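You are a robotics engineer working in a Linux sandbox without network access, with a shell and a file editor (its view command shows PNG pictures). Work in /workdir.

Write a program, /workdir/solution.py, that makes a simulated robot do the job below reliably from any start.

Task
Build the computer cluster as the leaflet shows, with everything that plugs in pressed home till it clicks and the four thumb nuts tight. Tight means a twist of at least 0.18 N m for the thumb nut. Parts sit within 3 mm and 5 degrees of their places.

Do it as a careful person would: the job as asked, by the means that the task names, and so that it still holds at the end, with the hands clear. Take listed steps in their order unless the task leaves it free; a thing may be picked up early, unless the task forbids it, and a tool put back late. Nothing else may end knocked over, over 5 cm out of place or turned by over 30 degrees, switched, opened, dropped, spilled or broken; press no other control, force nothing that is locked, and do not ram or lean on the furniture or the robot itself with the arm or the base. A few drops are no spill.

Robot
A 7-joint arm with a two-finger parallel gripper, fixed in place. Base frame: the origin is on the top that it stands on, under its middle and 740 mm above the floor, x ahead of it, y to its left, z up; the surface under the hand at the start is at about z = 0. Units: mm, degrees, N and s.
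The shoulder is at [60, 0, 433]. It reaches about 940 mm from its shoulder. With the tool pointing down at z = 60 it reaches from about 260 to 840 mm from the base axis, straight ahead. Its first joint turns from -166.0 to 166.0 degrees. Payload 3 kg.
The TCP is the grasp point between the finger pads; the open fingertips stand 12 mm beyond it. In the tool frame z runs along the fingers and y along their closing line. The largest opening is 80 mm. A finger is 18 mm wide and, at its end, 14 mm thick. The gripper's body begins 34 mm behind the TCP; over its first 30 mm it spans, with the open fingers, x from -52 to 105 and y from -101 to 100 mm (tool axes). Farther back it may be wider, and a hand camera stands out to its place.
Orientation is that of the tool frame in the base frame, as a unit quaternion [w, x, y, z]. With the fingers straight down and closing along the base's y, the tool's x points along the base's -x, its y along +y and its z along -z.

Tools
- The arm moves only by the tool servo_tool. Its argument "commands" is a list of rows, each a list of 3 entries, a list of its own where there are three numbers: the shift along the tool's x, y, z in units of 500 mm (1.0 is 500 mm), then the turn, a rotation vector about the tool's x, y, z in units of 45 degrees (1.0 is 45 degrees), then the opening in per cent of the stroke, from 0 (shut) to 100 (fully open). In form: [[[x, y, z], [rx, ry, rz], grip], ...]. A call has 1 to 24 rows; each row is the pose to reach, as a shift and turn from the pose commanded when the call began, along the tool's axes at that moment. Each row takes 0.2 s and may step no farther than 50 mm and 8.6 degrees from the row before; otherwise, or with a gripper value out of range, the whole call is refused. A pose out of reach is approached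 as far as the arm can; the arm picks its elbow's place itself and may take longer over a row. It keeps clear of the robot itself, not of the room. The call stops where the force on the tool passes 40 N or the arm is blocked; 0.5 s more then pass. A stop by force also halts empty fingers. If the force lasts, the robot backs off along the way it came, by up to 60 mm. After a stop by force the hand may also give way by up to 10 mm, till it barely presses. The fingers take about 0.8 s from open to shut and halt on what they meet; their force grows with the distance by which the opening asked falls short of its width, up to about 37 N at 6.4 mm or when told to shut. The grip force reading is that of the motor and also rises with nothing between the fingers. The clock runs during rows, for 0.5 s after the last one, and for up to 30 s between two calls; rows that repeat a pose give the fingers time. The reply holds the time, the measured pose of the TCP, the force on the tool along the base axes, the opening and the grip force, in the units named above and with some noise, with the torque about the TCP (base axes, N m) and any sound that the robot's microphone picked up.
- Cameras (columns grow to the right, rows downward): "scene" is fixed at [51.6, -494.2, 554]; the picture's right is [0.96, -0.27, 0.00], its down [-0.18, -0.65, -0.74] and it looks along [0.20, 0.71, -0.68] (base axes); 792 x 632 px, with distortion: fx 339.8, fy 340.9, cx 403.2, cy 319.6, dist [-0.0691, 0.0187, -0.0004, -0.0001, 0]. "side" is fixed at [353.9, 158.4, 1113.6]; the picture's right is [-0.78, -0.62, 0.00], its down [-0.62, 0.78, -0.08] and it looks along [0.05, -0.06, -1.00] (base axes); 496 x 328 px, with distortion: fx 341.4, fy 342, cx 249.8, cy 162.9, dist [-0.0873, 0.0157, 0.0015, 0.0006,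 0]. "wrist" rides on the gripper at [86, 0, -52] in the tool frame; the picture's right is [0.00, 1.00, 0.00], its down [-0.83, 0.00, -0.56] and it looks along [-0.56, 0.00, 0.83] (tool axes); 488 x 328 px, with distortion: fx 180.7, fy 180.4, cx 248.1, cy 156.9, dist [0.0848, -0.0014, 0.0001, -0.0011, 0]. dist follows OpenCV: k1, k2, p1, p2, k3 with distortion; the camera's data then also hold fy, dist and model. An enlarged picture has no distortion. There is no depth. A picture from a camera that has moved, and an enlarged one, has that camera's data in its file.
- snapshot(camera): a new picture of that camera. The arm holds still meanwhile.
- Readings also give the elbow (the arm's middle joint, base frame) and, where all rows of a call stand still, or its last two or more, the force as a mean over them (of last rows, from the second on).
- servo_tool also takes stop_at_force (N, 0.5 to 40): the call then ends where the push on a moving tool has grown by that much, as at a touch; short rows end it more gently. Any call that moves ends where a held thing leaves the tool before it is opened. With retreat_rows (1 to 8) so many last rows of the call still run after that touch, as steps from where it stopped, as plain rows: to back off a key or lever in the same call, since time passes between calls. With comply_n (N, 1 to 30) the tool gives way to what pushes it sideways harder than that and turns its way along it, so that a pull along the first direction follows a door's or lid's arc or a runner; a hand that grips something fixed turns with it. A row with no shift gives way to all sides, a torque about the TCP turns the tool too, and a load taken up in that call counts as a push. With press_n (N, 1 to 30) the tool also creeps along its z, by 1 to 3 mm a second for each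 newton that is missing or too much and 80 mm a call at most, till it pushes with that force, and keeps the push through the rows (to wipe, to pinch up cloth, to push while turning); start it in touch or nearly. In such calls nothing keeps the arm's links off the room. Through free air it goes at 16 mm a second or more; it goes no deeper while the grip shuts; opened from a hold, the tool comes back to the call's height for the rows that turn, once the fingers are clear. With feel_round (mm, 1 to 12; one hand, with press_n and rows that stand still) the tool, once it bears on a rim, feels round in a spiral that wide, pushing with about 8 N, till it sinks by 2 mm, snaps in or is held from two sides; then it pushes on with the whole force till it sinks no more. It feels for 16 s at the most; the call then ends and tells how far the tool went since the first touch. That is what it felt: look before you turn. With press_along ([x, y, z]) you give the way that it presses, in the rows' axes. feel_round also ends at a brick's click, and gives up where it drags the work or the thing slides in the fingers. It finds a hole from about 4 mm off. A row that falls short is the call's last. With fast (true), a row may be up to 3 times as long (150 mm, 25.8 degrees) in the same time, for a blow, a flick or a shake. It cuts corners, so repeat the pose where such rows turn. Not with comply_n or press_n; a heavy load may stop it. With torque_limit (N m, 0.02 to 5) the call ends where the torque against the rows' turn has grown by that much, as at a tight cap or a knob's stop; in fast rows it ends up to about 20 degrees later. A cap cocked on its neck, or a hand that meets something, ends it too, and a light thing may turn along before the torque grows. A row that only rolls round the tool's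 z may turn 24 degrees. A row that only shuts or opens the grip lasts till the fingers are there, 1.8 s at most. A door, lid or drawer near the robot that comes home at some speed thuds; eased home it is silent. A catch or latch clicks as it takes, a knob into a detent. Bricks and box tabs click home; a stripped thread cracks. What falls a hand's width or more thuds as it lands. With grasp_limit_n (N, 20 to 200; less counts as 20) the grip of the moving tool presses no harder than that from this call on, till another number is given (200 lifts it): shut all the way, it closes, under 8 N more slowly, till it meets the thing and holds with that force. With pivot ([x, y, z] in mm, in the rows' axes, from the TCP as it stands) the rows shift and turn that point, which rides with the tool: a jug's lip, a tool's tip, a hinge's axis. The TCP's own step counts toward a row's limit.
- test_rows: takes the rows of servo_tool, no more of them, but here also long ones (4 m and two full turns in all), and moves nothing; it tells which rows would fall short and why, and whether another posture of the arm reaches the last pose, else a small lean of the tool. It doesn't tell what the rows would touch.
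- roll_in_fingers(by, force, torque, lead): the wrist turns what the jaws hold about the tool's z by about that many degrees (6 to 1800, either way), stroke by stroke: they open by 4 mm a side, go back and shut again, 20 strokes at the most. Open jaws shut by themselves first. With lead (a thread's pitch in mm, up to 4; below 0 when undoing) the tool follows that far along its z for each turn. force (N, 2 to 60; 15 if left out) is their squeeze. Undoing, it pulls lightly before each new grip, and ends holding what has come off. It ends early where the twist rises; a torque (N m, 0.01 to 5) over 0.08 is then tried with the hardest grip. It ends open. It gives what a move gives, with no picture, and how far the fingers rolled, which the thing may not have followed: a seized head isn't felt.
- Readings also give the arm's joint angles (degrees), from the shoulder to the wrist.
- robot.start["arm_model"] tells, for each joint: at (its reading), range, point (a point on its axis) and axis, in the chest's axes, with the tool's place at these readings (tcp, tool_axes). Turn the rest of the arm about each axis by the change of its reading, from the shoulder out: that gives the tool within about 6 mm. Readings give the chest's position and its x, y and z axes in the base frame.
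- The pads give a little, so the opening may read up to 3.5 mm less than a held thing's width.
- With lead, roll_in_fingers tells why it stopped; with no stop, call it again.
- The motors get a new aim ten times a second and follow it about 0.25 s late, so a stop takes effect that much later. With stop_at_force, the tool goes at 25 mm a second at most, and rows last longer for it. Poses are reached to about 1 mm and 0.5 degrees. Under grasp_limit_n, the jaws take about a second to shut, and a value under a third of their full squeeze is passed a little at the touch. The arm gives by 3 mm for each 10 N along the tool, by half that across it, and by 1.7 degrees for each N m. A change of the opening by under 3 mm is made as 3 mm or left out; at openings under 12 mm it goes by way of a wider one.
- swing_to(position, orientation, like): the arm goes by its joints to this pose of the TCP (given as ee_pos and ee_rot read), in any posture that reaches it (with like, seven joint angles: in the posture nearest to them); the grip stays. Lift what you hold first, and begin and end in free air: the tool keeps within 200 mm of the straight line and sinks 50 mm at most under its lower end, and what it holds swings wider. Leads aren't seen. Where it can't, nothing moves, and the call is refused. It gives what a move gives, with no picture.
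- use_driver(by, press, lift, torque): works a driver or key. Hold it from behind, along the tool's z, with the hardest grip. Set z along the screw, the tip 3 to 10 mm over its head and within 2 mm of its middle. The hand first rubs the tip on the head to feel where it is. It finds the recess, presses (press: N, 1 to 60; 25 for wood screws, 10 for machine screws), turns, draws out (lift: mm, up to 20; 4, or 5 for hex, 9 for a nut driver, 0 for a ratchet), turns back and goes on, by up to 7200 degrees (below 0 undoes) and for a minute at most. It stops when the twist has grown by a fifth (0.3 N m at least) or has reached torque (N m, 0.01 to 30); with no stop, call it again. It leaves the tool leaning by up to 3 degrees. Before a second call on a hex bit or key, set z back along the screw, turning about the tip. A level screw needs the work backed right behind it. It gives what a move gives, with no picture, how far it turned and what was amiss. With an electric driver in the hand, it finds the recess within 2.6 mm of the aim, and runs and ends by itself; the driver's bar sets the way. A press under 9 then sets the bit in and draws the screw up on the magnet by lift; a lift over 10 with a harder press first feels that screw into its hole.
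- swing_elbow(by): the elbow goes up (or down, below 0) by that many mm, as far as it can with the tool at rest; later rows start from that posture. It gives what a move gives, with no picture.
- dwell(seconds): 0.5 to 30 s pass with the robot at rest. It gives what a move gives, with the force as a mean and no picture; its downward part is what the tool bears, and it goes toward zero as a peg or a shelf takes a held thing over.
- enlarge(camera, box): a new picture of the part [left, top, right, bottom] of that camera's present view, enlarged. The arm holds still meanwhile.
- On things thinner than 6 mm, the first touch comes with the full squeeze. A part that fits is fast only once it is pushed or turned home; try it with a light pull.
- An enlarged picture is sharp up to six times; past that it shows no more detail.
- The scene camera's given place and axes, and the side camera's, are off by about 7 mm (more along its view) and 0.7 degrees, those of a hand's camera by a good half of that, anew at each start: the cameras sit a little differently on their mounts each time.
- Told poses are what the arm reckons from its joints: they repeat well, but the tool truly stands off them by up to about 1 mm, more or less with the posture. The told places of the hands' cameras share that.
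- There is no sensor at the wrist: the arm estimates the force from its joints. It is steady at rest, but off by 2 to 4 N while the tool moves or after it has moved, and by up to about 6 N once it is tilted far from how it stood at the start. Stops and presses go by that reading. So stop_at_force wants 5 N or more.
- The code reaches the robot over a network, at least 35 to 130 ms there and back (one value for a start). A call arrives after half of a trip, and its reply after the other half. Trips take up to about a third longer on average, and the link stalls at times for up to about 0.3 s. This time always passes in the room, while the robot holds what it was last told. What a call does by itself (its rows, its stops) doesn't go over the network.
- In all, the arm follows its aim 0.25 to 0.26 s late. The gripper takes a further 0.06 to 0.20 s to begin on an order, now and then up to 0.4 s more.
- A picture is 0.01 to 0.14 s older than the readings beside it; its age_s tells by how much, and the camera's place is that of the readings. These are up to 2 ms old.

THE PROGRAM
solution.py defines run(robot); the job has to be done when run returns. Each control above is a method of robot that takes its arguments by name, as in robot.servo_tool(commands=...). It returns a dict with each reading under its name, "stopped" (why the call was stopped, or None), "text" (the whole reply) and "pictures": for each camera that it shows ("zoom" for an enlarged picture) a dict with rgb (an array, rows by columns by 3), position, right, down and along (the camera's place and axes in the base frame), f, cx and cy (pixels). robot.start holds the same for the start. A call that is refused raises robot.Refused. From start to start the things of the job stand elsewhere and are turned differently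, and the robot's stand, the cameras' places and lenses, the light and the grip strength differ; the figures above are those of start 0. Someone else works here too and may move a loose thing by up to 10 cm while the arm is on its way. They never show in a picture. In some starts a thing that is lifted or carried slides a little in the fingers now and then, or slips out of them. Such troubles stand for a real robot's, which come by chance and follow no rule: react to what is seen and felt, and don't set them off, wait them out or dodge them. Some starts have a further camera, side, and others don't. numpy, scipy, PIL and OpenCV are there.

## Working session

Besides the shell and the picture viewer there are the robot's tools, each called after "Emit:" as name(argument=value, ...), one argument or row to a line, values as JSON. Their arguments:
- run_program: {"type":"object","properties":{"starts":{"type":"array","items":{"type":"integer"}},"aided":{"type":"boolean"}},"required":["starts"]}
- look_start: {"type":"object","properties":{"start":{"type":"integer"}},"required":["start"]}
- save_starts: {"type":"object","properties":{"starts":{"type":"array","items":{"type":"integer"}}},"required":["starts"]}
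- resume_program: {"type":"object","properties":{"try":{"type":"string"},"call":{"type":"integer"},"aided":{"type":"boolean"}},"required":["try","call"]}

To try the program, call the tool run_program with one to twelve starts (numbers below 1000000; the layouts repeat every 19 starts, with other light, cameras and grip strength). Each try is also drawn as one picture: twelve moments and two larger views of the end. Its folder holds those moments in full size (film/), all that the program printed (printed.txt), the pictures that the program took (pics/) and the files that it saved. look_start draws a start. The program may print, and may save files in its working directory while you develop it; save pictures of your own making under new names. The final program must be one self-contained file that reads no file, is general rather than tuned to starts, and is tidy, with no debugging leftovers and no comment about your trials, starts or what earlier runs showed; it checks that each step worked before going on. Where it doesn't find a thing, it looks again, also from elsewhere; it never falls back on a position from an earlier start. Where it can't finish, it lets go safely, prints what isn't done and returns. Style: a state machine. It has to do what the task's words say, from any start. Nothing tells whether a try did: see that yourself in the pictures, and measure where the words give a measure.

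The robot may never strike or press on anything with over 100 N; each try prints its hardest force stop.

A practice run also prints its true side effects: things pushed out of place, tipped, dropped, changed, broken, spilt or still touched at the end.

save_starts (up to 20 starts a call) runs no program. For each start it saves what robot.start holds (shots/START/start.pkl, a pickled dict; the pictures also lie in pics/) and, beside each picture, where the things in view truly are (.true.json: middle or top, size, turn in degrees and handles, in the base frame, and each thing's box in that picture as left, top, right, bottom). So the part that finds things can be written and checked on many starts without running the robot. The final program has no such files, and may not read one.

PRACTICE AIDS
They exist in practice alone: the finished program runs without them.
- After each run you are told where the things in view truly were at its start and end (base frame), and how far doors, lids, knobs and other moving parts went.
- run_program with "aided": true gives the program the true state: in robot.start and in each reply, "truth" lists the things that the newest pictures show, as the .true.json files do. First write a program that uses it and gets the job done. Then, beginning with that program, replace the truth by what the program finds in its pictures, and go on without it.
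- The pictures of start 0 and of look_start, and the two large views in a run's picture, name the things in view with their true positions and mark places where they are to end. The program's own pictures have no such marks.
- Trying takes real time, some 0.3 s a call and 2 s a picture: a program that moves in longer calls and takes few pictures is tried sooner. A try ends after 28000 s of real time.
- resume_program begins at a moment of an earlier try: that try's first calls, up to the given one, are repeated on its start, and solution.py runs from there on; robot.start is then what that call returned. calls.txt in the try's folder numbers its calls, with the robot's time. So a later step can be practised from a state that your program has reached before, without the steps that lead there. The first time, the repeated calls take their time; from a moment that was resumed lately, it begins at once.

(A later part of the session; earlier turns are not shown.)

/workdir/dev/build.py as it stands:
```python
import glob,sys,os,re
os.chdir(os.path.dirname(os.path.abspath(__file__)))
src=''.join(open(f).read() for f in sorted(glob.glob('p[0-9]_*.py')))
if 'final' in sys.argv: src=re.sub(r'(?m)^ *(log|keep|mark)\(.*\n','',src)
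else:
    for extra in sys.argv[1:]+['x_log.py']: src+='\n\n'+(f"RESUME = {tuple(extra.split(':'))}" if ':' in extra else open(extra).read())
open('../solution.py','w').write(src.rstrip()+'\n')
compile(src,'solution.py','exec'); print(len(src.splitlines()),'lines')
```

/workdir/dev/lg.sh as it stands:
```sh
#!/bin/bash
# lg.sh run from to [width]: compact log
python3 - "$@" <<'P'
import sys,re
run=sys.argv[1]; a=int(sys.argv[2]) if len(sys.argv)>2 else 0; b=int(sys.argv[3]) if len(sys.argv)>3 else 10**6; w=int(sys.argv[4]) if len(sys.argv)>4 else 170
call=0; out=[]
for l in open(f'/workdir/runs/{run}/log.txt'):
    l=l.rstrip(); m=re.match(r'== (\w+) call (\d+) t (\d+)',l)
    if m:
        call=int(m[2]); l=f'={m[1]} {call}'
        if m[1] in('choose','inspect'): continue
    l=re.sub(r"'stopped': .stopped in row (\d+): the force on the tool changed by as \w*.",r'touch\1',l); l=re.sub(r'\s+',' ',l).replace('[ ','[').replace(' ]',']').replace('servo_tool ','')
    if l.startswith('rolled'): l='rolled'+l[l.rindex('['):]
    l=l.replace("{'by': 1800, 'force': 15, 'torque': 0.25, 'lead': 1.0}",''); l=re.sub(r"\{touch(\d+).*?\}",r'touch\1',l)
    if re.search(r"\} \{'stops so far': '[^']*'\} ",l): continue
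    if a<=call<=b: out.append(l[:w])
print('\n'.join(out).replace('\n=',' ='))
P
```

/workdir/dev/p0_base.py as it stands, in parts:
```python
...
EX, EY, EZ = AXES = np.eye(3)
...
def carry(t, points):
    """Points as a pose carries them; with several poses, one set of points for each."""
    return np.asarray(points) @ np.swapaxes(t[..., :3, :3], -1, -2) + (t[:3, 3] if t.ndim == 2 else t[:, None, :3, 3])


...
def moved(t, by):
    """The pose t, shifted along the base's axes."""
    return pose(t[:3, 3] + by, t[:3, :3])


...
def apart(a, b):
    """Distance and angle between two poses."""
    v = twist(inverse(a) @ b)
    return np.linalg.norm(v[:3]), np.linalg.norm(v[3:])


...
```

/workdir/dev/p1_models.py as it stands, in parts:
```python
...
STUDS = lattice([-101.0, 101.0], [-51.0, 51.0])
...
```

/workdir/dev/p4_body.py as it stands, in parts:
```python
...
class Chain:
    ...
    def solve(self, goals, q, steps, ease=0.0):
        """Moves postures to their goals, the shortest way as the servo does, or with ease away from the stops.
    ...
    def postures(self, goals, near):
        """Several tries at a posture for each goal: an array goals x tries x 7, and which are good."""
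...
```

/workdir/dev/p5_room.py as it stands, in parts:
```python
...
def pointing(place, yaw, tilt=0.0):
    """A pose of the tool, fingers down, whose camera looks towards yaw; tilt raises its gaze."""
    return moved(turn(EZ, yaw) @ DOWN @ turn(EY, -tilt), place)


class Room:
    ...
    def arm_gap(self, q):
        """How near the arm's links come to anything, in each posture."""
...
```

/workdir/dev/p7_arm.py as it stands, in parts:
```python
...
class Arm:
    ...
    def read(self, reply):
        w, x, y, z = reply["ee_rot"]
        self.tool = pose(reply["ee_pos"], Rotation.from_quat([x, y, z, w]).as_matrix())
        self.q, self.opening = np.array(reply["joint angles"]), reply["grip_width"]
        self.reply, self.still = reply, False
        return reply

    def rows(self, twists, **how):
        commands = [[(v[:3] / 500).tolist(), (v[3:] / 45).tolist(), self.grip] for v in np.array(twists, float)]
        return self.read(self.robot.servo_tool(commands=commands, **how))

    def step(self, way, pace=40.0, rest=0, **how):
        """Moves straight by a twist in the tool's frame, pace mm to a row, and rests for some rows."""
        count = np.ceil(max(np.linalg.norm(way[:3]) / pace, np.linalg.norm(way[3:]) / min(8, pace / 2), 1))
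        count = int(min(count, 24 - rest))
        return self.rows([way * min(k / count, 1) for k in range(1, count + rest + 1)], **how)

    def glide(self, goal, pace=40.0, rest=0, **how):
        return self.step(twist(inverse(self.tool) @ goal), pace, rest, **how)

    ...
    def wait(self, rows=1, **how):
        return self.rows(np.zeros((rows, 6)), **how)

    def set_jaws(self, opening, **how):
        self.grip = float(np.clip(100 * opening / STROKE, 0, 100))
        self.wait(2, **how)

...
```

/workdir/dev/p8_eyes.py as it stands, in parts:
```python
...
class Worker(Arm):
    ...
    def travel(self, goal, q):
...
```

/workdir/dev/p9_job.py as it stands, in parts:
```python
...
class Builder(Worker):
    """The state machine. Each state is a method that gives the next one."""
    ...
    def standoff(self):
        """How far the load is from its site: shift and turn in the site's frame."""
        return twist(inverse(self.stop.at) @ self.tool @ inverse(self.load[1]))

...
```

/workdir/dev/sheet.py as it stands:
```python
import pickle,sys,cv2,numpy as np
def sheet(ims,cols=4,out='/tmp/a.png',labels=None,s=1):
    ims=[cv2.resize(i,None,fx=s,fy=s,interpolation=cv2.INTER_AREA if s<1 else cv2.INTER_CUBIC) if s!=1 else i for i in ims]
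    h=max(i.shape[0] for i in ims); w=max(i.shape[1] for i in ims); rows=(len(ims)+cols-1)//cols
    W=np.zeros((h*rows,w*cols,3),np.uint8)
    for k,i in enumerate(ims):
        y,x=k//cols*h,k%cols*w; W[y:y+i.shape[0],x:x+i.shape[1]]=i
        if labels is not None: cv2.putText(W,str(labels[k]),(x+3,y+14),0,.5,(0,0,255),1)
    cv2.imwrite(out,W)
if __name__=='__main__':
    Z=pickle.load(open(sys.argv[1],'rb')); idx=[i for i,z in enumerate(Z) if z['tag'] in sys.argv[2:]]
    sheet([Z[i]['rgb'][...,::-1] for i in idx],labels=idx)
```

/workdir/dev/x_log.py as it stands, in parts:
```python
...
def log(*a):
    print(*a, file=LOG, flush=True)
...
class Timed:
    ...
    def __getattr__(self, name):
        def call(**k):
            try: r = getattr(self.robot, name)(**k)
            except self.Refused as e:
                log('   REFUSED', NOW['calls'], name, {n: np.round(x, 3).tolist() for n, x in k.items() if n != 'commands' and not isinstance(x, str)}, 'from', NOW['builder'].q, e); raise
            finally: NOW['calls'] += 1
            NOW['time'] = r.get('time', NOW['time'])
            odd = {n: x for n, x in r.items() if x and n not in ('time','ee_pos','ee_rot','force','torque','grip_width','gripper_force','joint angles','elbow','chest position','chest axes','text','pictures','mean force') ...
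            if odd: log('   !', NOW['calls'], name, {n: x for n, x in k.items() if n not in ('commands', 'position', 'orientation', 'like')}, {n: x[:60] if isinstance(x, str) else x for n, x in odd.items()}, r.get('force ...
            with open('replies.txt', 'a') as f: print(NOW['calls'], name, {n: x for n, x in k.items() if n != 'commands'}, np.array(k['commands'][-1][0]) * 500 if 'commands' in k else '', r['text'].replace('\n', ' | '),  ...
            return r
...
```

View /workdir/start0/pics/000_scene.png

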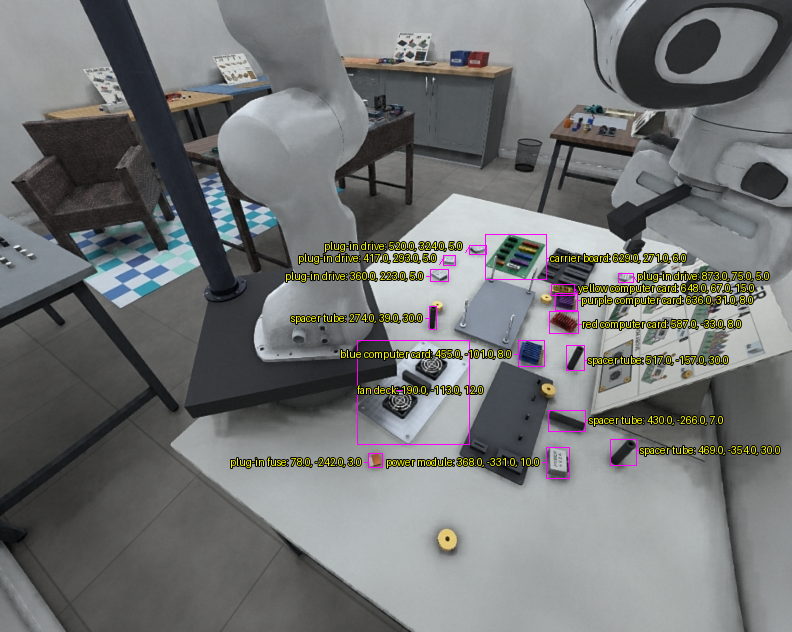

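```bash
cd /workdir/dev; ./lg.sh 014_start4 470 700 200 | head -70; grep roll_in ../runs/014_start4/replies.txt | cut -c1-900 | head -5
```

```text
=insert 471
above [0.13 0.25 14.53 0.12 0.28 -0.15]
inserted [-0.42 0.08 0.93 0.01 -0.06 -0.04] [-3.1, -0.2, -2.1] =release 475
[60] glance deck 0.78 [-0.3 -0.18 -0.08] [-0.15 -0.03 -0.31]
[61] close nut [437.92 270.47 8.03] 0.76 moved [0.81 16.64] up [-0.01 -0.02 1. 0.03] =pick 485
PICK nut 2.2 w25 tcp[0 0 17] -> goal 0° [438. 270. 0.] 0° [335. 250. 81.]
[62] glance nut 0.73 [-0.16 -0.24 -0.1] [-0.05 0.14 0.01]
at grip [0.04 0.14 -0.06 -0.13 -0. -0.02]
[63] load nut [0.74 0.74] [0.08 0.19 0.07 0.06 -0.02 -0.] width 24.3 =bring 498 =align 500
[64] load nut [0.76 0.74] [0.32 0.76 0.21 0.02 0.11 0.] width 24.3
[65] glance base 0.62 [-1.65 -0.84 -0.19] [0.08 -0. 0.01]
[66] load nut [0.76 0.76] [0.15 0.44 0.15 0.05 0.09 0.01] width 24.3
[67] glance base 0.75 [0.01 0.3 -0.03] [0.04 -0. -0.17] =insert 512
above [-0.78 -0.25 11.99 0.03 -0.47 -0.28]
 ! 516 {'stop_at_force': 6} touch5 [0.7, -0.9, -1.0]
inserted [-0.69 0.05 5.89 -0.21 0.26 -0.12] [0.7, -0.9, -1.0] =tighten 516
 ! 517 roll_in_fingers  {'fingers rolled': 1100.0, 'strokes': 7} [0.1, -0.9, -1.5]
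rolled[-0.96 -0.51 1.89 -0.43 -0.54 159.36]
 ! 518 roll_in_fingers  {'fingers rolled': 900.0, 'strokes': 6} [1.1, -1.9, -0.8]
rolled[-1.84 0.56 -0.72 -1.46 -0.65 158.53]
 ! 519 roll_in_fingers  {'stopped': 'the twist at the wrist rose to the torque asked for', 'fingers rolled': 184.0, 'strokes': 5} [0.0, -0.1, -0.6]
rolled[-1.5 1.76 -1.21 0.45 -0.39 -42.99] =release 519
[68] glance nut 0.68 [-1.37 -1.28 -0.78] [-0.11 -0.15 0.]
[69] close nut [409.01 336.49 7.89] 0.79 moved [0.86 7.28] up [0.01 0.02 1. -0.1] =pick 529
PICK nut 2.5 w25 tcp[0 0 17] -> goal 0° [409. 336. -0.] 0° [231. 249. 81.]
[70] glance nut 0.72 [-0.2 -0.52 -0.21] [0. 0.14 -0.]
at grip [-0.49 0.07 -0.63 0.35 -0.02 -0.26]
[71] load nut [0.73 0.72] [0.56 -0.16 -0.06 0.02 0.35 -0.11] width 24.3 =bring 542
 REFUSED 544 swing_to {'position': [231.36, 249.832, 157.539], 'orientation': [-0.0, 0.708, -0.706, -0.003], 'like': [89.475, 24.824, -44.798, 145.896, -131.745, -23.528, 91.359]} from [60.2 19.5 -17. =align 547
[72] load nut [0.73 0.73] [0.3 0.75 0.25 0.01 0.45 0.18] width 24.3
[73] glance base 0.37 [-0.79 -1.5 -0.06] [0.03 -0. 0.16]
[74] load nut [0.73 0.73] [0.65 0.89 0.53 0.01 0.41 0.01] width 24.3
[75] glance base 0.49 [0.04 0.45 -0.03] [-0.09 0.01 -0.93] =insert 559
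above [-0.57 -0.15 10.86 -0.2 0.33 -0.15]
 ! 563 {'stop_at_force': 6} touch5 [-0.9, -2.8, -2.8]
inserted [0.46 0.06 5.15 -0.44 -0.08 0.42] [-0.9, -2.8, -2.8] =tighten 563
 ! 564 roll_in_fingers  {'fingers rolled': 940.0, 'strokes': 6} [1.2, -0.5, -0.4]
rolled[0.64 0.32 4.86 -0.42 0.33 -40.98]
 ! 565 roll_in_fingers  {'fingers rolled': 428.0, 'strokes': 6} [0.3, -2.0, -1.4]
rolled[0.42 0.4 4.65 -0.85 0.79 -61.49]
 ! 566 roll_in_fingers  {'fingers rolled': 540.0, 'strokes': 4} [0.3, -0.4, -0.1]
rolled[5.42 1.3 1.87 -0.09 1.22 -61.12]
 ! 567 roll_in_fingers  {'stopped': 'the twist at the wrist rose to the torque asked for', 'fingers rolled': 366.0, 'strokes': 5} [1.5, -0.8, -0.5]
rolled[5.5 4.13 1.56 0.2 0.62 -66.9] =release 567
[76] glance nut 0.19 [-0.76 -0.41 -0.03] [0.44 0.41 -0.]
[77] close nut [481.91 161.37 7.83] 0.79 moved [0.72 4.05] up [0.01 -0.01 1. -0.17] =pick 577
PICK nut 1.7 w25 tcp[0 0 17] -> goal 0° [482. 161. -0.] 0° [334. 449. 80.]
[78] glance nut 0.65 [0.07 0.28 -0.1] [-0.03 0.06 0.]
at grip [-0.02 -0.25 0.54 0.32 0.17 -0.28]
[79] load nut [0.73 0.74] [-0.32 0.49 -0.51 -0.19 -0.01 0.01] width 24.0 =bring 589 =align 590
[80] load nut [0.76 0.76] [-1.29 0.83 -0.3 -0.11 0.03 -0.01] width 24.0
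[81] glance base 0.47 [-1.84 -1.13 -0.02] [0.01 -0. -0.02]
[82] load nut [0.75 0.74] [-1.39 0.93 -0.25 -0.12 -0.01 -0.04] width 24.0
[83] glance base 0.57 [-0.35 -1.94 -0.14] [0.03 -0. 0.03] =insert 602
above [0.32 0.45 11.32 0.06 0.39 -0.12]
 ! 606 {'stop_at_force': 6} touch3 [0.4, -1.0, 0.4]
inserted [0.65 0.07 9.23 0.14 0.31 -0.12] [0.4, -1.0, 0.4] =tighten 606
 ! 607 roll_in_fingers  {'stopped': 'the grip shut on nothing', 'fingers rolled': 530.0, 'strokes': 4} [0.1, -0.7, -0.9]
rolled[0.46 5.52 11.99 -0.76 0.58 9.61] =release 607
[84] glance nut 0.13 [0.38 -0.7 -0.34] [-0.01 -0.32 -0.]
[85] close nut [267.36 -94.01 8.07] 0.88 moved [0.79 23.91] up [0.01 -0. 1. 0.07] =pick 617
PICK nut 2.2 w25 tcp[0 0 17] -> goal 0° [267. -94. 0.] 0° [230. 447. 80.]
[86] glance nut 0.72 [-0.13 -0.15 -0.2] [-0.05 0.11 0.]
at grip [0.17 -0.38 -0.74 -0. -0. -0.1]
[87] load nut [0.74 0.73] [-0.41 0.37 0.78 0.01 0.01 -0.] width 24.0 =bring 630 =align 633
[88] load nut [0.74 0.74] [-0.17 0.73 0.6 -0.03 0.16 -0.01] width 24.0
[89] glance base 0.46 [0.06 1.74 0.18] [-0. -0. 0.]
[90] load nut [0.76 0.76] [-0.26 0.48 0.65 -0.03 0. -0.] width 24.0
[91] glance base 0.61 [0.34 -1.05 -0.09] [-0. -0. -0.] =insert 645
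above [-0.98 -0.25 11.94 -0.2 0.08 -0.15]
517 roll_in_fingers {'by': 1800, 'force': 15, 'torque': 0.25, 'lead': 1.0}  time: 699.1 | ee_pos: [333.4, 248.7, 99.8] | ee_rot: [-0.004, 0.821, 0.571, -0.003] | force: [0.1, -0.9, -1.5] | mean force: [0.19, -0.82, -1.44] | torque: [0.18, 0.1, -0.02] | grip_width: 38.7 | gripper_force: 0.0 | joint angles: [64.7, 25.1, -10.7, 152.0, 56.0, 6.0, 109.5] | elbow: [163.2, 181.1, 685.2] | chest position: [0.1, -0.0, 433.0] | chest axes: [[1.0, 0.0, 0.0], [0.0, 1.0, 0.0], [0.0, 0.0, 1.0]] | fingers rolled: 1100.0 | strokes: 7
518 roll_in_fingers {'by': 1800, 'force': 15, 'torque': 0.25, 'lead': 1.0}  time: 760.7 | ee_pos: [332.3, 247.6, 97.2] | ee_rot: [-0.009, 0.825, 0.565, 0.001] | force: [1.1, -1.9, -0.8] | mean force: [1.09, -1.81, -0.83] | torque: [0.06, 0.32, 0.1] | grip_width: 38.7 | gripper_force: 0.1 | joint angles: [61.5, 25.3, -7.6, 151.8, 58.7, 4.9, 107.3] | elbow: [169.0, 177.9, 684.1] | chest position: [0.1, -0.0, 433.0] | chest axes: [[1.0, 0.0, 0.0], [0.0, 1.0, 0.0], [0.0, 0.0, 1.0]] | fingers rolled: 900.0 | strokes: 6
519 roll_in_fingers {'by': 1800, 'force': 15, 'torque': 0.25, 'lead': 1.0}  time: 801.4 | ee_pos: [332.0, 247.9, 96.7] | ee_rot: [-0.002, -0.401, 0.916, 0.006] | force: [0.0, -0.1, -0.6] | mean force: [-0.06, -0.02, -0.61] | torque: [0.05, 0.06, -0.01] | grip_width: 38.9 | gripper_force: 0.1 | joint angles: [39.1, 23.8, 1.5, 157.0, -5.2, -0.8, -1.6] | elbow: [215.9, 129.9, 688.8] | chest position: [0.1, -0.0, 433.0] | chest axes: [[1.0, 0.0, 0.0], [0.0, 1.0, 0.0], [0.0, 0.0, 1.0]] | fingers rolled: 184.0 | strokes: 5 | stopped: the twist at the wrist rose to the torque asked for
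564 roll_in_fingers {'by': 1800, 'force': 15, 'torque': 0.25, 'lead': 1.0}  time: 936.6 | ee_pos: [231.2, 248.9, 103.5] | ee_rot: [0.002, -0.411, 0.912, -0.003] | force: [1.2, -0.5, -0.4] | mean force: [1.11, -0.52, -0.41] | torque: [0.14, 0.4, -0.04] | grip_width: 80.0 | gripper_force: 0.1 | joint angles: [16.9, 23.8, 20.1, 157.2, -89.1, 8.4, 76.0] | elbow: [241.0, 84.9, 690.9] | chest position: [0.1, -0.0, 433.0] | chest axes: [[1.0, 0.0, 0.0], [0.0, 1.0, 0.0], [0.0, 0.0, 1.0]] | fingers rolled: 940.0 | strokes: 6
565 roll_in_fingers {'by': 1800, 'force': 15, 'torque': 0.25, 'lead': 1.0}  time: 999.2 | ee_pos: [231.0, 248.5, 103.3] | ee_rot: [0.002, -0.242, 0.97, -0.009] | force: [0.3, -2.0, -1.4] | mean force: [0.27, -2.02, -1.42] | torque: [0.22, 0.22, -0.06] | grip_width: 57.4 | gripper_force: 0.1 | joint angles: [18.8, 23.4, 18.8, 157.5, -86.4, 8.4, 94.6] | elbow: [238.0, 89.0, 692.0] | chest position: [0.1, -0.0, 433.0] | chest axes: [[1.0, 0.0, 0.0], [0.0, 1.0, 0.0], [0.0, 0.0, 1.0]] | fingers rolled: 428.0 | strokes: 6
```

```bash
cd /workdir/dev; python3 -c "
import pickle,numpy as np
s=pickle.load(open('/workdir/shots/4/start.pkl','rb')); print(s.keys()); m=s['arm_model']; print(m['range']); print(m['point']); print(m['axis'], m['at'])
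"; grep -o "joints allow[^|]*|" ../runs/014_start4/replies.txt | sort | uniq -c | sort -rn | head -8; sed -n '514,516p' ../runs/014_start4/replies.txt | cut -c1-700; tail -3 ../runs/014_start4/calls.txt | cut -c1-200
```

```text
dict_keys(['stopped', 'text', 'time', 'ee_pos', 'ee_rot', 'force', 'torque', 'grip_width', 'gripper_force', 'joint angles', 'elbow', 'chest position', 'chest axes', 'pictures', 'arm_model'])
[[-164.0, 164.0], [-99.0, 99.0], [-164.0, 164.0], [6.0, 174.0], [-164.0, 164.0], [-33.0, 179.0], [-209.0, 119.0]]
[[60.0, 0.0, 0.0], [60.0, 0.0, 0.0], [67.6, 27.4, 314.8], [89.6, 106.6, 307.3], [161.1, 364.0, 19.4], [161.1, 364.0, 19.4], [184.6, 448.8, -87.5]]
[[0.0, 0.0, 1.0], [-0.9634, 0.2681, 0.0], [0.0241, 0.0867, 0.9959], [-0.9636, 0.2675, 0.0001], [0.1367, 0.4925, -0.8595], [-0.9637, 0.2671, -0.0002], [0.0003, 0.0001, -1.0]] [74.45, 5.16, 0.03, 144.1, -0.03, 30.73, 74.48]
     28 joints allow a turn about the tool's z of: [200.0, -200.0] |
     20 joints allow a turn about the tool's z of: [220.0, -210.0] |
     15 joints allow a turn about the tool's z of: [250.0, -160.0] |
     15 joints allow a turn about the tool's z of: [110.0, -310.0] |
     13 joints allow a turn about the tool's z of: [290.0, -130.0] |
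     13 joints allow a turn about the tool's z of: [180.0, -230.0] |
     12 joints allow a turn about the tool's z of: [190.0, -220.0] |
     10 joints allow a turn about the tool's z of: [170.0, -250.0] |
517 roll_in_fingers {'by': 1800, 'force': 15, 'torque': 0.25, 'lead': 1.0}  time: 699.1 | ee_pos: [333.4, 248.7, 99.8] | ee_rot: [-0.004, 0.821, 0.571, -0.003] | force: [0.1, -0.9, -1.5] | mean force: [0.19, -0.82, -1.44] | torque: [0.18, 0.1, -0.02] | grip_width: 38.7 | gripper_force: 0.0 | joint angles: [64.7, 25.1, -10.7, 152.0, 56.0, 6.0, 109.5] | elbow: [163.2, 181.1, 685.2] | chest position: [0.1, -0.0, 433.0] | chest axes: [[1.0, 0.0, 0.0], [0.0, 1.0, 0.0], [0.0, 0.0, 1.0]] | fingers rolled: 1100.0 | strokes: 7
518 roll_in_fingers {'by': 1800, 'force': 15, 'torque': 0.25, 'lead': 1.0}  time: 760.7 | ee_pos: [332.3, 247.6, 97.2] | ee_rot: [-0.009, 0.825, 0.565, 0.001] | force: [1.1, -1.9, -0.8] | mean force: [1.09, -1.81, -0.83] | torque: [0.06, 0.32, 0.1] | grip_width: 38.7 | gripper_force: 0.1 | joint angles: [61.5, 25.3, -7.6, 151.8, 58.7, 4.9, 107.3] | elbow: [169.0, 177.9, 684.1] | chest position: [0.1, -0.0, 433.0] | chest axes: [[1.0, 0.0, 0.0], [0.0, 1.0, 0.0], [0.0, 0.0, 1.0]] | fingers rolled: 900.0 | strokes: 6
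519 roll_in_fingers {'by': 1800, 'force': 15, 'torque': 0.25, 'lead': 1.0}  time: 801.4 | ee_pos: [332.0, 247.9, 96.7] | ee_rot: [-0.002, -0.401, 0.916, 0.006] | force: [0.0, -0.1, -0.6] | mean force: [-0.06, -0.02, -0.61] | torque: [0.05, 0.06, -0.01] | grip_width: 38.9 | gripper_force: 0.1 | joint angles: [39.1, 23.8, 1.5, 157.0, -5.2, -0.8, -1.6] | elbow: [215.9, 129.9, 688.8] | chest position: [0.1, -0.0, 433.0] | chest axes: [[1.0, 0.0, 0.0], [0.0, 1.0, 0.0], [0.0, 0.0, 1.0]] | fingers rolled: 184.0 | strokes: 5 | stopped: the twist at the wrist rose to the torque asked for
648 1294.0 s servo_tool
649 1294.8 s servo_tool
650 1295.0 s enlarge
```

```bash
cd /workdir/dev; cat > x_exp.py <<'E'
def experiment(b):
    def show(name):
        r = b.reply
        log(name, 't', r['time'], 'off', b.standoff()[:3], 'q', b.q.round(), 'F', r['force'], 'T', r['torque'], 'w', r['grip_width'], r['stopped'], r.get('heard'))
    show('start')
    def roll(by, lead=0.0, **how):
        n = int(np.ceil(abs(by) / 23))
        b.rows([[0, 0, lead * by / 360 * k / n, 0, 0, by * k / n] for k in range(1, n + 1)], **how)
    for stroke in range(12):
        b.set_jaws(33)
        roll(-150 - b.q[6]); show(f'back')
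        b.set_jaws(0); show('shut')
        roll(250, 1.0, torque_limit=0.25); show('turn')
        if b.reply['stopped']: break
    b.wait(3); show('rest')
    roll(20, 1.0, torque_limit=0.25); show('again')
    b.wait(3); show('rest')
    b.set_jaws(33); show('open')
    b.step(np.array([0, 0, -40, 0, 0, 0.]))
E
python3 build.py x_exp.py 014_start4:516; ls ../runs/014_start4/ck | grep '^516'
```

```text
1980 lines
516_635.60_0067.pkl
```

Emit:
resume_program(
  try="014_start4",
  call=516,
)

```text
start 4: the program ran to its end; ended at 841 s after 9 calls; force stops 0; side effects: none; picture: runs/015_start4/film.png
truly, at the start (base frame, mm): carrier board middle [249.0, 664.0, 6.0], turned -87.0 degrees; spacer tube middle [481.0, 121.0, 30.0], turned -179.0 degrees; spacer tube middle [492.0, 208.0, 30.0], turned 84.0 degrees; spacer tube middle [292.0, -174.0, 30.0], turned -13.0 degrees; spacer tube middle [415.0, 159.0, 34.0], turned 108.0 degrees; fan deck middle [235.0, 84.0, 12.0], turned -106.0 degrees; red computer card middle [367.0, 765.0, 8.0], turned -159.0 degrees; plug-in drive middle [474.0, 579.0, 11.0], turned -30.0 degrees; yellow computer card middle [489.0, 677.0, 15.0], turned 146.0 degrees; plug-in drive middle [282.0, 606.0, 16.0], turned 93.0 degrees; blue computer card middle [483.0, 507.0, 8.0], turned -5.0 degrees; plug-in drive middle [171.0, 352.0, 5.0], turned 16.0 degrees; purple computer card middle [531.0, 674.0, 8.0], turned 146.0 degrees; plug-in drive middle [440.0, 416.0, 5.0], turned -30.0 degrees; power module middle [561.0, 66.0, 10.0], turned -2.0 degrees; plug-in fuse middle [350.0, -132.0, 3.0], turned -131.0 degrees
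truly, at the end (base frame, mm): carrier board middle [282.0, 348.0, 22.0], turned -90.0 degrees; spacer tube middle [229.0, 248.0, 48.0], turned 48.0 degrees; spacer tube middle [334.0, 448.0, 48.0], turned -156.0 degrees; spacer tube middle [331.0, 247.0, 48.0], turned -173.0 degrees; spacer tube middle [232.0, 450.0, 48.0], turned -175.0 degrees; fan deck middle [281.0, 348.0, 89.0], turned 89.0 degrees; red computer card middle [367.0, 765.0, 8.0], turned -159.0 degrees; plug-in drive middle [474.0, 579.0, 11.0], turned -30.0 degrees; yellow computer card middle [489.0, 677.0, 15.0], turned 146.0 degrees; plug-in drive middle [25.0, 475.0, 5.0], turned -136.0 degrees; blue computer card middle [483.0, 507.0, 8.0], turned -5.0 degrees; plug-in drive middle [171.0, 352.0, 5.0], turned 16.0 degrees; purple computer card middle [531.0, 674.0, 8.0], turned 146.0 degrees; plug-in drive middle [440.0, 416.0, 5.0], turned -30.0 degrees; power module middle [561.0, 66.0, 10.0], turned -2.0 degrees; plug-in fuse middle [350.0, -132.0, 3.0], turned -131.0 degrees
```

```bash
cd /workdir/dev; cat ../runs/015_start4/log.txt | cut -c1-220; cat ../runs/015_start4/printed.txt | tail -5
```

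```text
resumed /workdir/runs/014_start4/ck/516_635.60_0067.pkl
start t 635.6 off [-0.69  0.05  5.89] q [ 35.  23.   2. 156. -25.   2. -28.] F [0.7, -0.9, -1.0] T [0.13, 0.17, 0.02] w 24.3 stopped in row 5: the force on the tool changed by as much as was asked; the commanded pose now
back t 833.7 off [-2.29  1.43  0.78] q [  12.   27.   17.  151.  -67.    7. -117.] F [0.4, -2.4, 0.1] T [0.22, 0.0, -0.07] w 33.0 None None
shut t 834.9 off [-2.52  1.33  0.68] q [  12.   27.   16.  151.  -67.    7. -116.] F [1.5, -2.6, 0.2] T [0.14, 0.13, -0.06] w 23.8 None None
   ! 520 servo_tool {'torque_limit': 0.25} {'stopped': 'stopped in row 2: the torque grew by the amount asked; the c'} [0.4, -1.5, -0.6]
turn t 835.8 off [-2.48  0.81  0.38] q [  13.   26.   15.  151.  -67.    7. -110.] F [0.4, -1.5, -0.6] T [-0.07, 0.04, 0.06] w 24.0 stopped in row 2: the torque grew by the amount asked; the commanded pose is now the mea
rest t 837.1 off [-2.51  0.83  0.48] q [  13.   27.   15.  151.  -67.    7. -110.] F [-0.5, -2.4, 0.9] T [0.3, 0.23, -0.04] w 23.8 None None
   ! 522 servo_tool {'torque_limit': 0.25} {'stopped': 'stopped in row 1: the torque grew by the amount asked; the c'} [1.1, -1.4, 1.2]
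again t 838.0 off [-2.48  0.73  0.38] q [  12.   27.   16.  151.  -66.    7. -108.] F [1.1, -1.4, 1.2] T [-0.19, 0.13, 0.19] w 24.2 stopped in row 1: the torque grew by the amount asked; the commanded pose is now the mea
rest t 839.3 off [-2.42  0.75  0.48] q [  12.   27.   16.  151.  -66.    7. -108.] F [0.4, -1.8, 1.9] T [0.1, 0.23, 0.2] w 24.0 None None
open t 840.5 off [-2.45  0.74  0.38] q [  12.   27.   16.  151.  -66.    7. -107.] F [1.5, -1.3, -0.2] T [-0.01, 0.17, 0.02] w 33.0 None None
```

```bash
cd /workdir/dev; grep -n " 635.6 s" ../runs/014_start4/calls.txt; python3 - <<'E'
import re
s=open('x_log.py').read()
s=s.replace("            finally: NOW['calls'] += 1\n","            NOW['calls'] += 1\n")
open('x_log.py','w').write(s)
E
python3 build.py x_exp.py 014_start4:516
```

```text
513:513 635.6 s servo_tool
1980 lines
```

Emit:
resume_program(
  try="014_start4",
  call=513,
)

```text
start 4: the program ran to its end; ended at 714 s after 41 calls; force stops 0; side effects: none; picture: runs/016_start4/film.png
truly, at the start (base frame, mm): carrier board middle [249.0, 664.0, 6.0], turned -87.0 degrees; spacer tube middle [481.0, 121.0, 30.0], turned -179.0 degrees; spacer tube middle [492.0, 208.0, 30.0], turned 84.0 degrees; spacer tube middle [292.0, -174.0, 30.0], turned -13.0 degrees; spacer tube middle [415.0, 159.0, 34.0], turned 108.0 degrees; fan deck middle [235.0, 84.0, 12.0], turned -106.0 degrees; red computer card middle [367.0, 765.0, 8.0], turned -159.0 degrees; plug-in drive middle [474.0, 579.0, 11.0], turned -30.0 degrees; yellow computer card middle [489.0, 677.0, 15.0], turned 146.0 degrees; plug-in drive middle [282.0, 606.0, 16.0], turned 93.0 degrees; blue computer card middle [483.0, 507.0, 8.0], turned -5.0 degrees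; plug-in drive middle [171.0, 352.0, 5.0], turned 16.0 degrees; purple computer card middle [531.0, 674.0, 8.0], turned 146.0 degrees; plug-in drive middle [440.0, 416.0, 5.0], turned -30.0 degrees; power module middle [561.0, 66.0, 10.0], turned -2.0 degrees; plug-in fuse middle [350.0, -132.0, 3.0], turned -131.0 degrees
truly, at the end (base frame, mm): carrier board middle [283.0, 349.0, 22.0], turned -90.0 degrees; spacer tube middle [231.0, 248.0, 48.0], turned 49.0 degrees; spacer tube middle [334.0, 450.0, 48.0], turned -155.0 degrees; spacer tube middle [333.0, 248.0, 48.0], turned -173.0 degrees; spacer tube middle [232.0, 450.0, 48.0], turned -174.0 degrees; fan deck middle [283.0, 350.0, 89.0], turned 90.0 degrees; red computer card middle [367.0, 765.0, 8.0], turned -159.0 degrees; plug-in drive middle [474.0, 579.0, 11.0], turned -30.0 degrees; yellow computer card middle [489.0, 677.0, 15.0], turned 146.0 degrees; plug-in drive middle [25.0, 475.0, 5.0], turned -136.0 degrees; blue computer card middle [483.0, 507.0, 8.0], turned -5.0 degrees; plug-in drive middle [171.0, 352.0, 5.0], turned 16.0 degrees; purple computer card middle [531.0, 674.0, 8.0], turned 146.0 degrees; plug-in drive middle [440.0, 416.0, 5.0], turned -30.0 degrees; power module middle [561.0, 66.0, 10.0], turned -2.0 degrees; plug-in fuse middle [350.0, -132.0, 3.0], turned -131.0 degrees
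```

```bash
cd /workdir/dev; cat ../runs/016_start4/log.txt | cut -c1-175
```

```text
resumed /workdir/runs/014_start4/ck/516_635.60_0067.pkl
start t 635.6 off [-0.69  0.05  5.89] q [ 35.  23.   2. 156. -25.   2. -28.] F [0.7, -0.9, -1.0] T [0.13, 0.17, 0.02] w 24.3 stopped in row 5: the force on the tool changed by
back t 635.1 off [-0.53 -1.64  6.7 ] q [   8.   26.   21.  151.  -63.   10. -122.] F [1.2, -0.5, -0.7] T [0.14, 0.26, 0.03] w 33.4 None None
shut t 636.4 off [-0.72 -1.24  6.19] q [   8.   26.   21.  151.  -63.   10. -121.] F [1.5, -1.1, -1.4] T [0.17, 0.22, -0.02] w 24.3 None None
turn t 640.1 off [0.16 0.32 5.49] q [ 51.  23.  -2. 156.  30.   2.  58.] F [-3.1, -0.2, 0.5] T [0.16, 0.19, 0.0] w 24.3 None None
back t 644.0 off [-0.72 -0.89  5.99] q [ 18.  24.  13. 152. -54.   6. -87.] F [1.0, -0.8, -0.8] T [-0.04, 0.22, 0.05] w 33.4 None None
shut t 645.2 off [-1.52 -0.79  5.69] q [ 18.  24.  13. 152. -54.   6. -86.] F [0.1, -4.1, 0.2] T [-0.03, 0.27, 0.07] w 24.3 None None
turn t 648.1 off [-0.18 -0.52  4.89] q [ 60.  24.  -7. 154.  47.   4.  87.] F [-0.7, -6.1, -0.7] T [0.11, -0.01, 0.06] w 24.3 None None
back t 652.7 off [-0.83 -0.95  4.59] q [ 20.  24.  11. 153. -52.   6. -74.] F [-1.1, -0.7, -0.5] T [0.05, -0.15, 0.11] w 33.4 None None
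shut t 654.1 off [-1.26 -0.24  4.79] q [ 20.  24.  11. 153. -52.   6. -74.] F [-1.4, -2.8, -1.0] T [-0.04, 0.16, 0.05] w 24.3 None None
turn t 657.0 off [-0.74 -0.8   3.89] q [ 61.  24.  -8. 153.  50.   4.  98.] F [-1.5, -3.4, -0.1] T [-0.05, 0.17, 0.05] w 24.3 None None
back t 661.1 off [-0.26 -0.53  4.69] q [ 19.  24.  12. 152. -52.   6. -72.] F [1.9, -0.5, -1.1] T [0.0, 0.37, -0.01] w 33.3 None None
shut t 662.4 off [-1.48 -0.38  4.29] q [ 19.  24.  12. 153. -52.   6. -72.] F [-0.5, -2.8, -1.6] T [0.01, 0.29, 0.02] w 24.3 None None
turn t 665.2 off [-0.51 -0.65  3.49] q [ 63.  24.  -9. 153.  52.   5.  99.] F [-0.6, -4.3, 0.0] T [0.01, 0.18, 0.03] w 24.3 None None
back t 669.5 off [-0.56 -0.65  3.99] q [ 21.  24.  10. 153. -52.   5. -71.] F [0.7, -0.4, -1.8] T [0.03, 0.2, -0.07] w 33.4 None None
shut t 670.8 off [-1.38 -0.01  2.69] q [ 21.  25.  10. 153. -52.   5. -71.] F [-0.5, -2.8, -2.0] T [-0.09, 0.26, -0.01] w 23.8 None None
turn t 673.6 off [-0.89 -0.69  1.89] q [ 62.  25.  -8. 153.  52.   5. 100.] F [-1.3, -4.7, -1.1] T [0.3, 0.14, 0.03] w 23.8 None None
back t 677.7 off [-0.69 -0.42  2.99] q [ 21.  25.  10. 152. -53.   6. -70.] F [0.7, -1.0, -1.1] T [-0.01, 0.32, 0.01] w 33.0 None None
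shut t 678.9 off [-1.49 -0.11  2.89] q [ 21.  25.  10. 152. -52.   6. -70.] F [-0.6, -3.7, -0.1] T [0.02, 0.3, 0.01] w 24.2 None None
turn t 681.8 off [-0.69 -0.74  1.89] q [ 61.  25.  -8. 153.  51.   4. 100.] F [-1.6, -3.6, -0.1] T [-0.01, 0.06, -0.06] w 24.2 None None
back t 686.3 off [-0.45 -0.7   1.89] q [ 20.  25.  11. 152. -53.   6. -70.] F [0.1, -2.2, -2.2] T [0.16, 0.2, -0.06] w 33.3 None None
shut t 687.8 off [-1.64 -0.16  2.39] q [ 20.  25.  11. 152. -53.   6. -70.] F [-0.8, -3.9, 0.0] T [0.08, 0.15, 0.08] w 24.3 None None
turn t 690.6 off [-0.78 -0.79  1.79] q [ 60.  25.  -7. 153.  50.   4. 101.] F [-2.1, -3.9, -1.0] T [0.13, -0.01, 0.14] w 24.3 None None
back t 695.2 off [-0.28 -0.43  1.49] q [ 20.  25.  11. 152. -54.   6. -70.] F [-0.3, -1.1, -1.2] T [0.08, -0.13, -0.08] w 33.4 None None
shut t 696.6 off [-1.3   0.43  1.19] q [ 20.  25.  11. 152. -54.   6. -70.] F [-2.1, -3.9, 1.0] T [-0.04, 0.13, 0.04] w 23.8 None None
turn t 699.5 off [-1.38 -0.49  0.29] q [ 59.  25.  -6. 153.  50.   4. 100.] F [-3.4, -3.5, -0.3] T [0.01, 0.09, -0.06] w 23.8 None None
back t 703.6 off [-0.79 -0.54  0.49] q [ 20.  25.  11. 152. -55.   6. -70.] F [0.5, -1.7, -1.4] T [0.32, 0.09, -0.1] w 33.0 None None
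shut t 705.1 off [-1.68  0.1   0.59] q [ 20.  25.  11. 152. -55.   6. -70.] F [-0.1, -4.5, -0.6] T [0.36, 0.07, -0.06] w 24.3 None None
   ! 552 servo_tool {'torque_limit': 0.25} {'stopped': 'stopped in row 10: the torque grew by the amount asked; the '} [-2.4, 0.0, -0.2]
turn t 708.4 off [-0.54  0.02 -0.11] q [ 48.  24.  -1. 156.  23.   0.  57.] F [-2.4, 0.0, -0.2] T [0.22, 0.12, -0.01] w 23.8 stopped in row 10: the torque grew by the amount a
rest t 709.7 off [-0.54  0.02 -0.11] q [ 48.  24.  -0. 156.  23.   0.  56.] F [-2.1, 1.0, 0.2] T [-0.09, 0.24, 0.01] w 23.8 None None
   ! 554 servo_tool {'torque_limit': 0.25} {'stopped': 'stopped in row 1: the torque grew by the amount asked; the c'} [0.7, -1.5, 0.1]
again t 710.6 off [-0.92 -0.44 -0.11] q [ 49.  24.  -1. 156.  27.   1.  61.] F [0.7, -1.5, 0.1] T [-0.18, 0.32, 0.01] w 23.8 stopped in row 1: the torque grew by the amount as
rest t 711.9 off [-0.91 -0.41 -0.11] q [ 49.  24.  -1. 156.  27.   1.  61.] F [0.6, -2.0, -0.3] T [0.1, 0.27, 0.0] w 23.8 None None
open t 713.2 off [-0.91 -0.41 -0.21] q [ 49.  24.  -0. 156.  27.   1.  61.] F [0.7, -1.0, -0.4] T [-0.03, 0.25, 0.06] w 33.0 None None
```

```bash
cd /workdir/dev; grep -h "no room to roll" ../runs/014_start*/replies.txt | cut -c1-520; grep -B3 "no room to roll" ../runs/014_start9/replies.txt | head -3 | grep -o "^[0-9]* [a-z_]*\|ee_pos[^|]*\|joint angles[^|]*\|joints allow[^|]*" | paste -s; ./lg.sh 014_start9 0 900 150 | grep -n "PICK\|FAULT\|rolled\|inserted" | cut -c1-150 | tail -24
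```

```text
537 roll_in_fingers {'by': 1800, 'force': 15, 'torque': 0.25, 'lead': 1.0}  time: 684.2 | ee_pos: [234.9, -57.7, 107.0] | ee_rot: [0.004, 0.505, 0.863, 0.002] | force: [-0.4, -0.9, -2.5] | mean force: [-0.94, -0.76, -2.39] | torque: [0.14, -0.02, -0.15] | grip_width: 24.0 | gripper_force: 22.6 | joint angles: [-39.6, 20.1, 5.9, 162.5, -148.9, 3.5, -184.5] | elbow: [207.8, -112.1, 701.9] | chest position: [0.1, 0.1, 433.0] | chest axes: [[1.0, 0.0, 0.0], [0.0, 1.0, 0.0], [0.0, 0.0, 1.0]] | stops so far: 3, the harde

28:FAULT the drive is not in the fingers =recover 176 =search_near 177
32:PICK drive 12.1 w29 tcp[11 0 -3] -> table 10° [273. 251. 5.] 10° [-41. 462. 5.]
39:PICK board 2.1 w13 tcp[8 4 17] -> goal -5° [224. 362. -1.] -5° [283. 51. 16.]
49:inserted [0.38 -0.19 1.26 0.26 -0.06 -0.05] [1.9, -0.1, 0.1] =release 279
52:PICK fuse 12.7 w18 tcp[11 0 6] -> table 0° [288. -409. 3.] 0° [-28. -477. 3.]
59:PICK fuse 13.8 w18 tcp[11 0 6] -> table 0° [-29. -475. 3.] 0° [-28. -477. 3.]
66:PICK fuse 15.9 w18 tcp[11 0 6] -> table 0° [-27. -475. 3.] 0° [-28. -477. 3.]
73:PICK fuse 17.9 w18 tcp[11 0 6] -> table 0° [-24. -474. 3.] 0° [-28. -477. 3.]
80:PICK fuse 19.8 w18 tcp[11 0 6] -> table 0° [-26. -475. 3.] 0° [-28. -477. 3.]
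87:PICK fuse 21.8 w18 tcp[11 0 6] -> table 0° [-25. -475. 3.] 0° [-28. -477. 3.]
94:PICK fuse 23.8 w18 tcp[11 0 6] -> table 0° [-18. -472. 3.] 0° [-28. -477. 3.]
101:PICK fuse 26.2 w18 tcp[13 0 5] -> table -2° [-18. -470. 2.] 0° [-28. -477. 3.]
108:PICK fuse 27.9 w18 tcp[11 0 6] -> table 0° [-17. -470. 3.] 0° [-28. -477. 3.]
115:FAULT no way to move the fuse =recover 534
116:FAULT no way to move the fuse =recover 535
117:FAULT no way to move the fuse =recover 535
118:FAULT no way to move the fuse =recover 535
119:FAULT no way to move the fuse =recover 535
120:FAULT no way to move the fuse =recover 535
121:FAULT no way to move the fuse =recover 535
122:FAULT no way to move the fuse =recover 535
123:FAULT no way to move the fuse =recover 535
124:FAULT no way to move the fuse =recover 535
125:FAULT no way to move the fuse
```

```bash
cd /workdir/dev; grep -l "no room to roll" ../runs/014_start*/replies.txt; f=$(grep -l "no room to roll" ../runs/014_start*/replies.txt | head -1); grep -B12 "no room to roll" $f | grep -o "^[0-9]* [a-z_]*\|ee_pos[^|]*\|joint angles[^|]*\|joints allow[^|]*" | paste -s | sed 's/\t\([0-9]\)/\n\1/g' | cut -c1-200 | tail -8; for s in 0 1 2 3 5 6 7 8 9 10 11 12 13 14 15 16 17 18; do python3 - $s <<'E'
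import sys
from devlib import *
s=int(sys.argv[1])
try:
    r=pickle.load(open(f'/tmp/room{s}.pkl','rb')); at=[a for k,a in r if k=='base'][0]; p=carry(at,np.c_[STUDS,np.zeros(4)])[:,:2]
    print(s,at[:2,3].round(),np.sort(np.linalg.norm(p-[60,0],axis=1)).round(),end=' | ')
except Exception as e: print(s,'-',end=' | ')
E
done
```

```text
../runs/014_start12/replies.txt
530 servo_tool	ee_pos: [235.1, -57.1, 111.2] 	joint angles: [-38.1, 19.3, 4.3, 162.6, -148.0, 2.1, -185.9] 	joints allow a turn about the tool's z of: [10.0, 0.0] 
531 enlarge
532 enlarge
533 servo_tool	ee_pos: [235.1, -57.0, 111.1] 	joint angles: [-38.2, 19.0, 4.6, 163.0, -147.7, 2.7, -185.5] 	joints allow a turn about the tool's z of: [10.0, 0.0] 
534 servo_tool	ee_pos: [234.6, -57.1, 109.2] 	joint angles: [-38.7, 19.5, 5.0, 162.8, -148.1, 3.1, -185.2] 	joints allow a turn about the tool's z of: [10.0, 0.0] 
535 servo_tool	ee_pos: [234.7, -58.3, 109.9] 	joint angles: [-40.3, 19.4, 6.3, 162.8, -149.3, 3.2, -184.4] 	joints allow a turn about the tool's z of: [10.0, 0.0] 
536 servo_tool	ee_pos: [235.1, -57.7, 104.5] 	joint angles: [-40.0, 20.8, 6.2, 162.3, -149.1, 4.0, -184.3] 	joints allow a turn about the tool's z of: [10.0, 0.0] 
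537 roll_in_fingers	ee_pos: [234.9, -57.7, 107.0] 	joint angles: [-39.6, 20.1, 5.9, 162.5, -148.9, 3.5, -184.5] 
0 - | 1 [282. 150.] [178. 278. 304. 371.] | 2 - | 3 - | 5 - | 6 - | 7 - | 8 - | 9 [284.  51.] [179. 231. 278. 314.] | 10 [282.  49.] [179. 227. 278. 311.] | 11 [282. 251.] [228. 312. 391. 445.] | 12 [283.  49.] [180. 228. 279. 312.] | 13 - | 14 [284.  50.] [180. 230. 279. 314.] | 15 [377.  48.] [209. 288. 384. 432.] | 16 - | 17 - | 18 - | 
```

```bash
cd /workdir/dev; cat > x_exp.py <<'E'
def take_stock(b):
    b.glide(moved(b.tool, 100 * EZ))
    key = "joints allow a turn about the tool's z of"
    for place in ([233, -52, 112], [255, -52, 112], [277, -52, 112]):
      for yaw in (-50, -20, 10, 160):
        tool = pointing(np.array(place, float), yaw)
        q, good = b.chain.postures([tool], b.q)
        q = q[0][good[0]]; seen = []
        for one in q:
            if any(np.abs(one - s).max() < 25 for s in seen): continue
            seen.append(one); gap = b.room.arm_gap(one[None])[0]
            if gap < -15: continue
            try:
                up = moved(tool, 60 * EZ); qu = b.chain.solve(up[None], one[None], 8)[0][0]
                b.travel(up, qu); r = b.glide(tool); r = b.wait(1)
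            except Fault as f:
                log(place, yaw, one.round(), round(gap), 'fault', f); continue
            t = [b.robot.test_rows(commands=[[[0, 0, 0], [0, 0, s * a / 45], 100] for a in (20, 40, 60)])['text'] for s in (1, -1)]
            log(place, yaw, b.q.round(), 'gap', round(gap), 'miss', round(apart(b.tool, tool)[0], 1), r.get(key), r['stopped'], [x[:150] for x in t])
            b.glide(up)
Builder.take_stock = take_stock
E
python3 build.py x_exp.py
```

```text
1980 lines
```

Emit:
run_program(
  starts=[12],
)

```text
start 12: the program ran to its end; ended at 250 s after 197 calls; force stops 0; side effects: none; picture: runs/017_start12/film.png
truly, at the start (base frame, mm): carrier board middle [135.0, 343.0, 6.0], turned -8.0 degrees; spacer tube middle [355.0, -183.0, 34.0], turned -26.0 degrees; spacer tube middle [399.0, -21.0, 30.0], turned 137.0 degrees; spacer tube middle [434.0, -132.0, 34.0], turned -115.0 degrees; spacer tube middle [347.0, -387.0, 30.0], turned -45.0 degrees; fan deck middle [188.0, -249.0, 12.0], turned -62.0 degrees; red computer card middle [392.0, 125.0, 8.0], turned -43.0 degrees; plug-in drive middle [276.0, 320.0, 5.0], turned -70.0 degrees; yellow computer card middle [316.0, 210.0, 8.0], turned 46.0 degrees; plug-in drive middle [458.0, 244.0, 7.0], turned -77.0 degrees; blue computer card middle [281.0, 414.0, 8.0], turned 174.0 degrees; plug-in drive middle [247.0, 232.0, 5.0], turned -89.0 degrees; purple computer card middle [463.0, 136.0, 8.0], turned 65.0 degrees; plug-in drive middle [452.0, -24.0, 5.0], turned -133.0 degrees; power module middle [539.0, -276.0, 10.0], turned -59.0 degrees; plug-in fuse middle [609.0, -210.0, 3.0], turned -16.0 degrees
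truly, at the end (base frame, mm): carrier board middle [135.0, 343.0, 6.0], turned -8.0 degrees; spacer tube middle [355.0, -183.0, 34.0], turned -26.0 degrees; spacer tube middle [399.0, -21.0, 30.0], turned 137.0 degrees; spacer tube middle [434.0, -132.0, 34.0], turned -115.0 degrees; spacer tube middle [347.0, -387.0, 30.0], turned -45.0 degrees; fan deck middle [188.0, -249.0, 12.0], turned -62.0 degrees; red computer card middle [392.0, 125.0, 8.0], turned -43.0 degrees; plug-in drive middle [276.0, 320.0, 5.0], turned -70.0 degrees; yellow computer card middle [316.0, 210.0, 8.0], turned 46.0 degrees; plug-in drive middle [458.0, 244.0, 7.0], turned -77.0 degrees; blue computer card middle [281.0, 414.0, 8.0], turned 174.0 degrees; plug-in drive middle [247.0, 232.0, 5.0], turned -89.0 degrees; purple computer card middle [463.0, 136.0, 8.0], turned 65.0 degrees; plug-in drive middle [452.0, -24.0, 5.0], turned -133.0 degrees; power module middle [539.0, -276.0, 10.0], turned -59.0 degrees; plug-in fuse middle [609.0, -210.0, 3.0], turned -16.0 degrees
```

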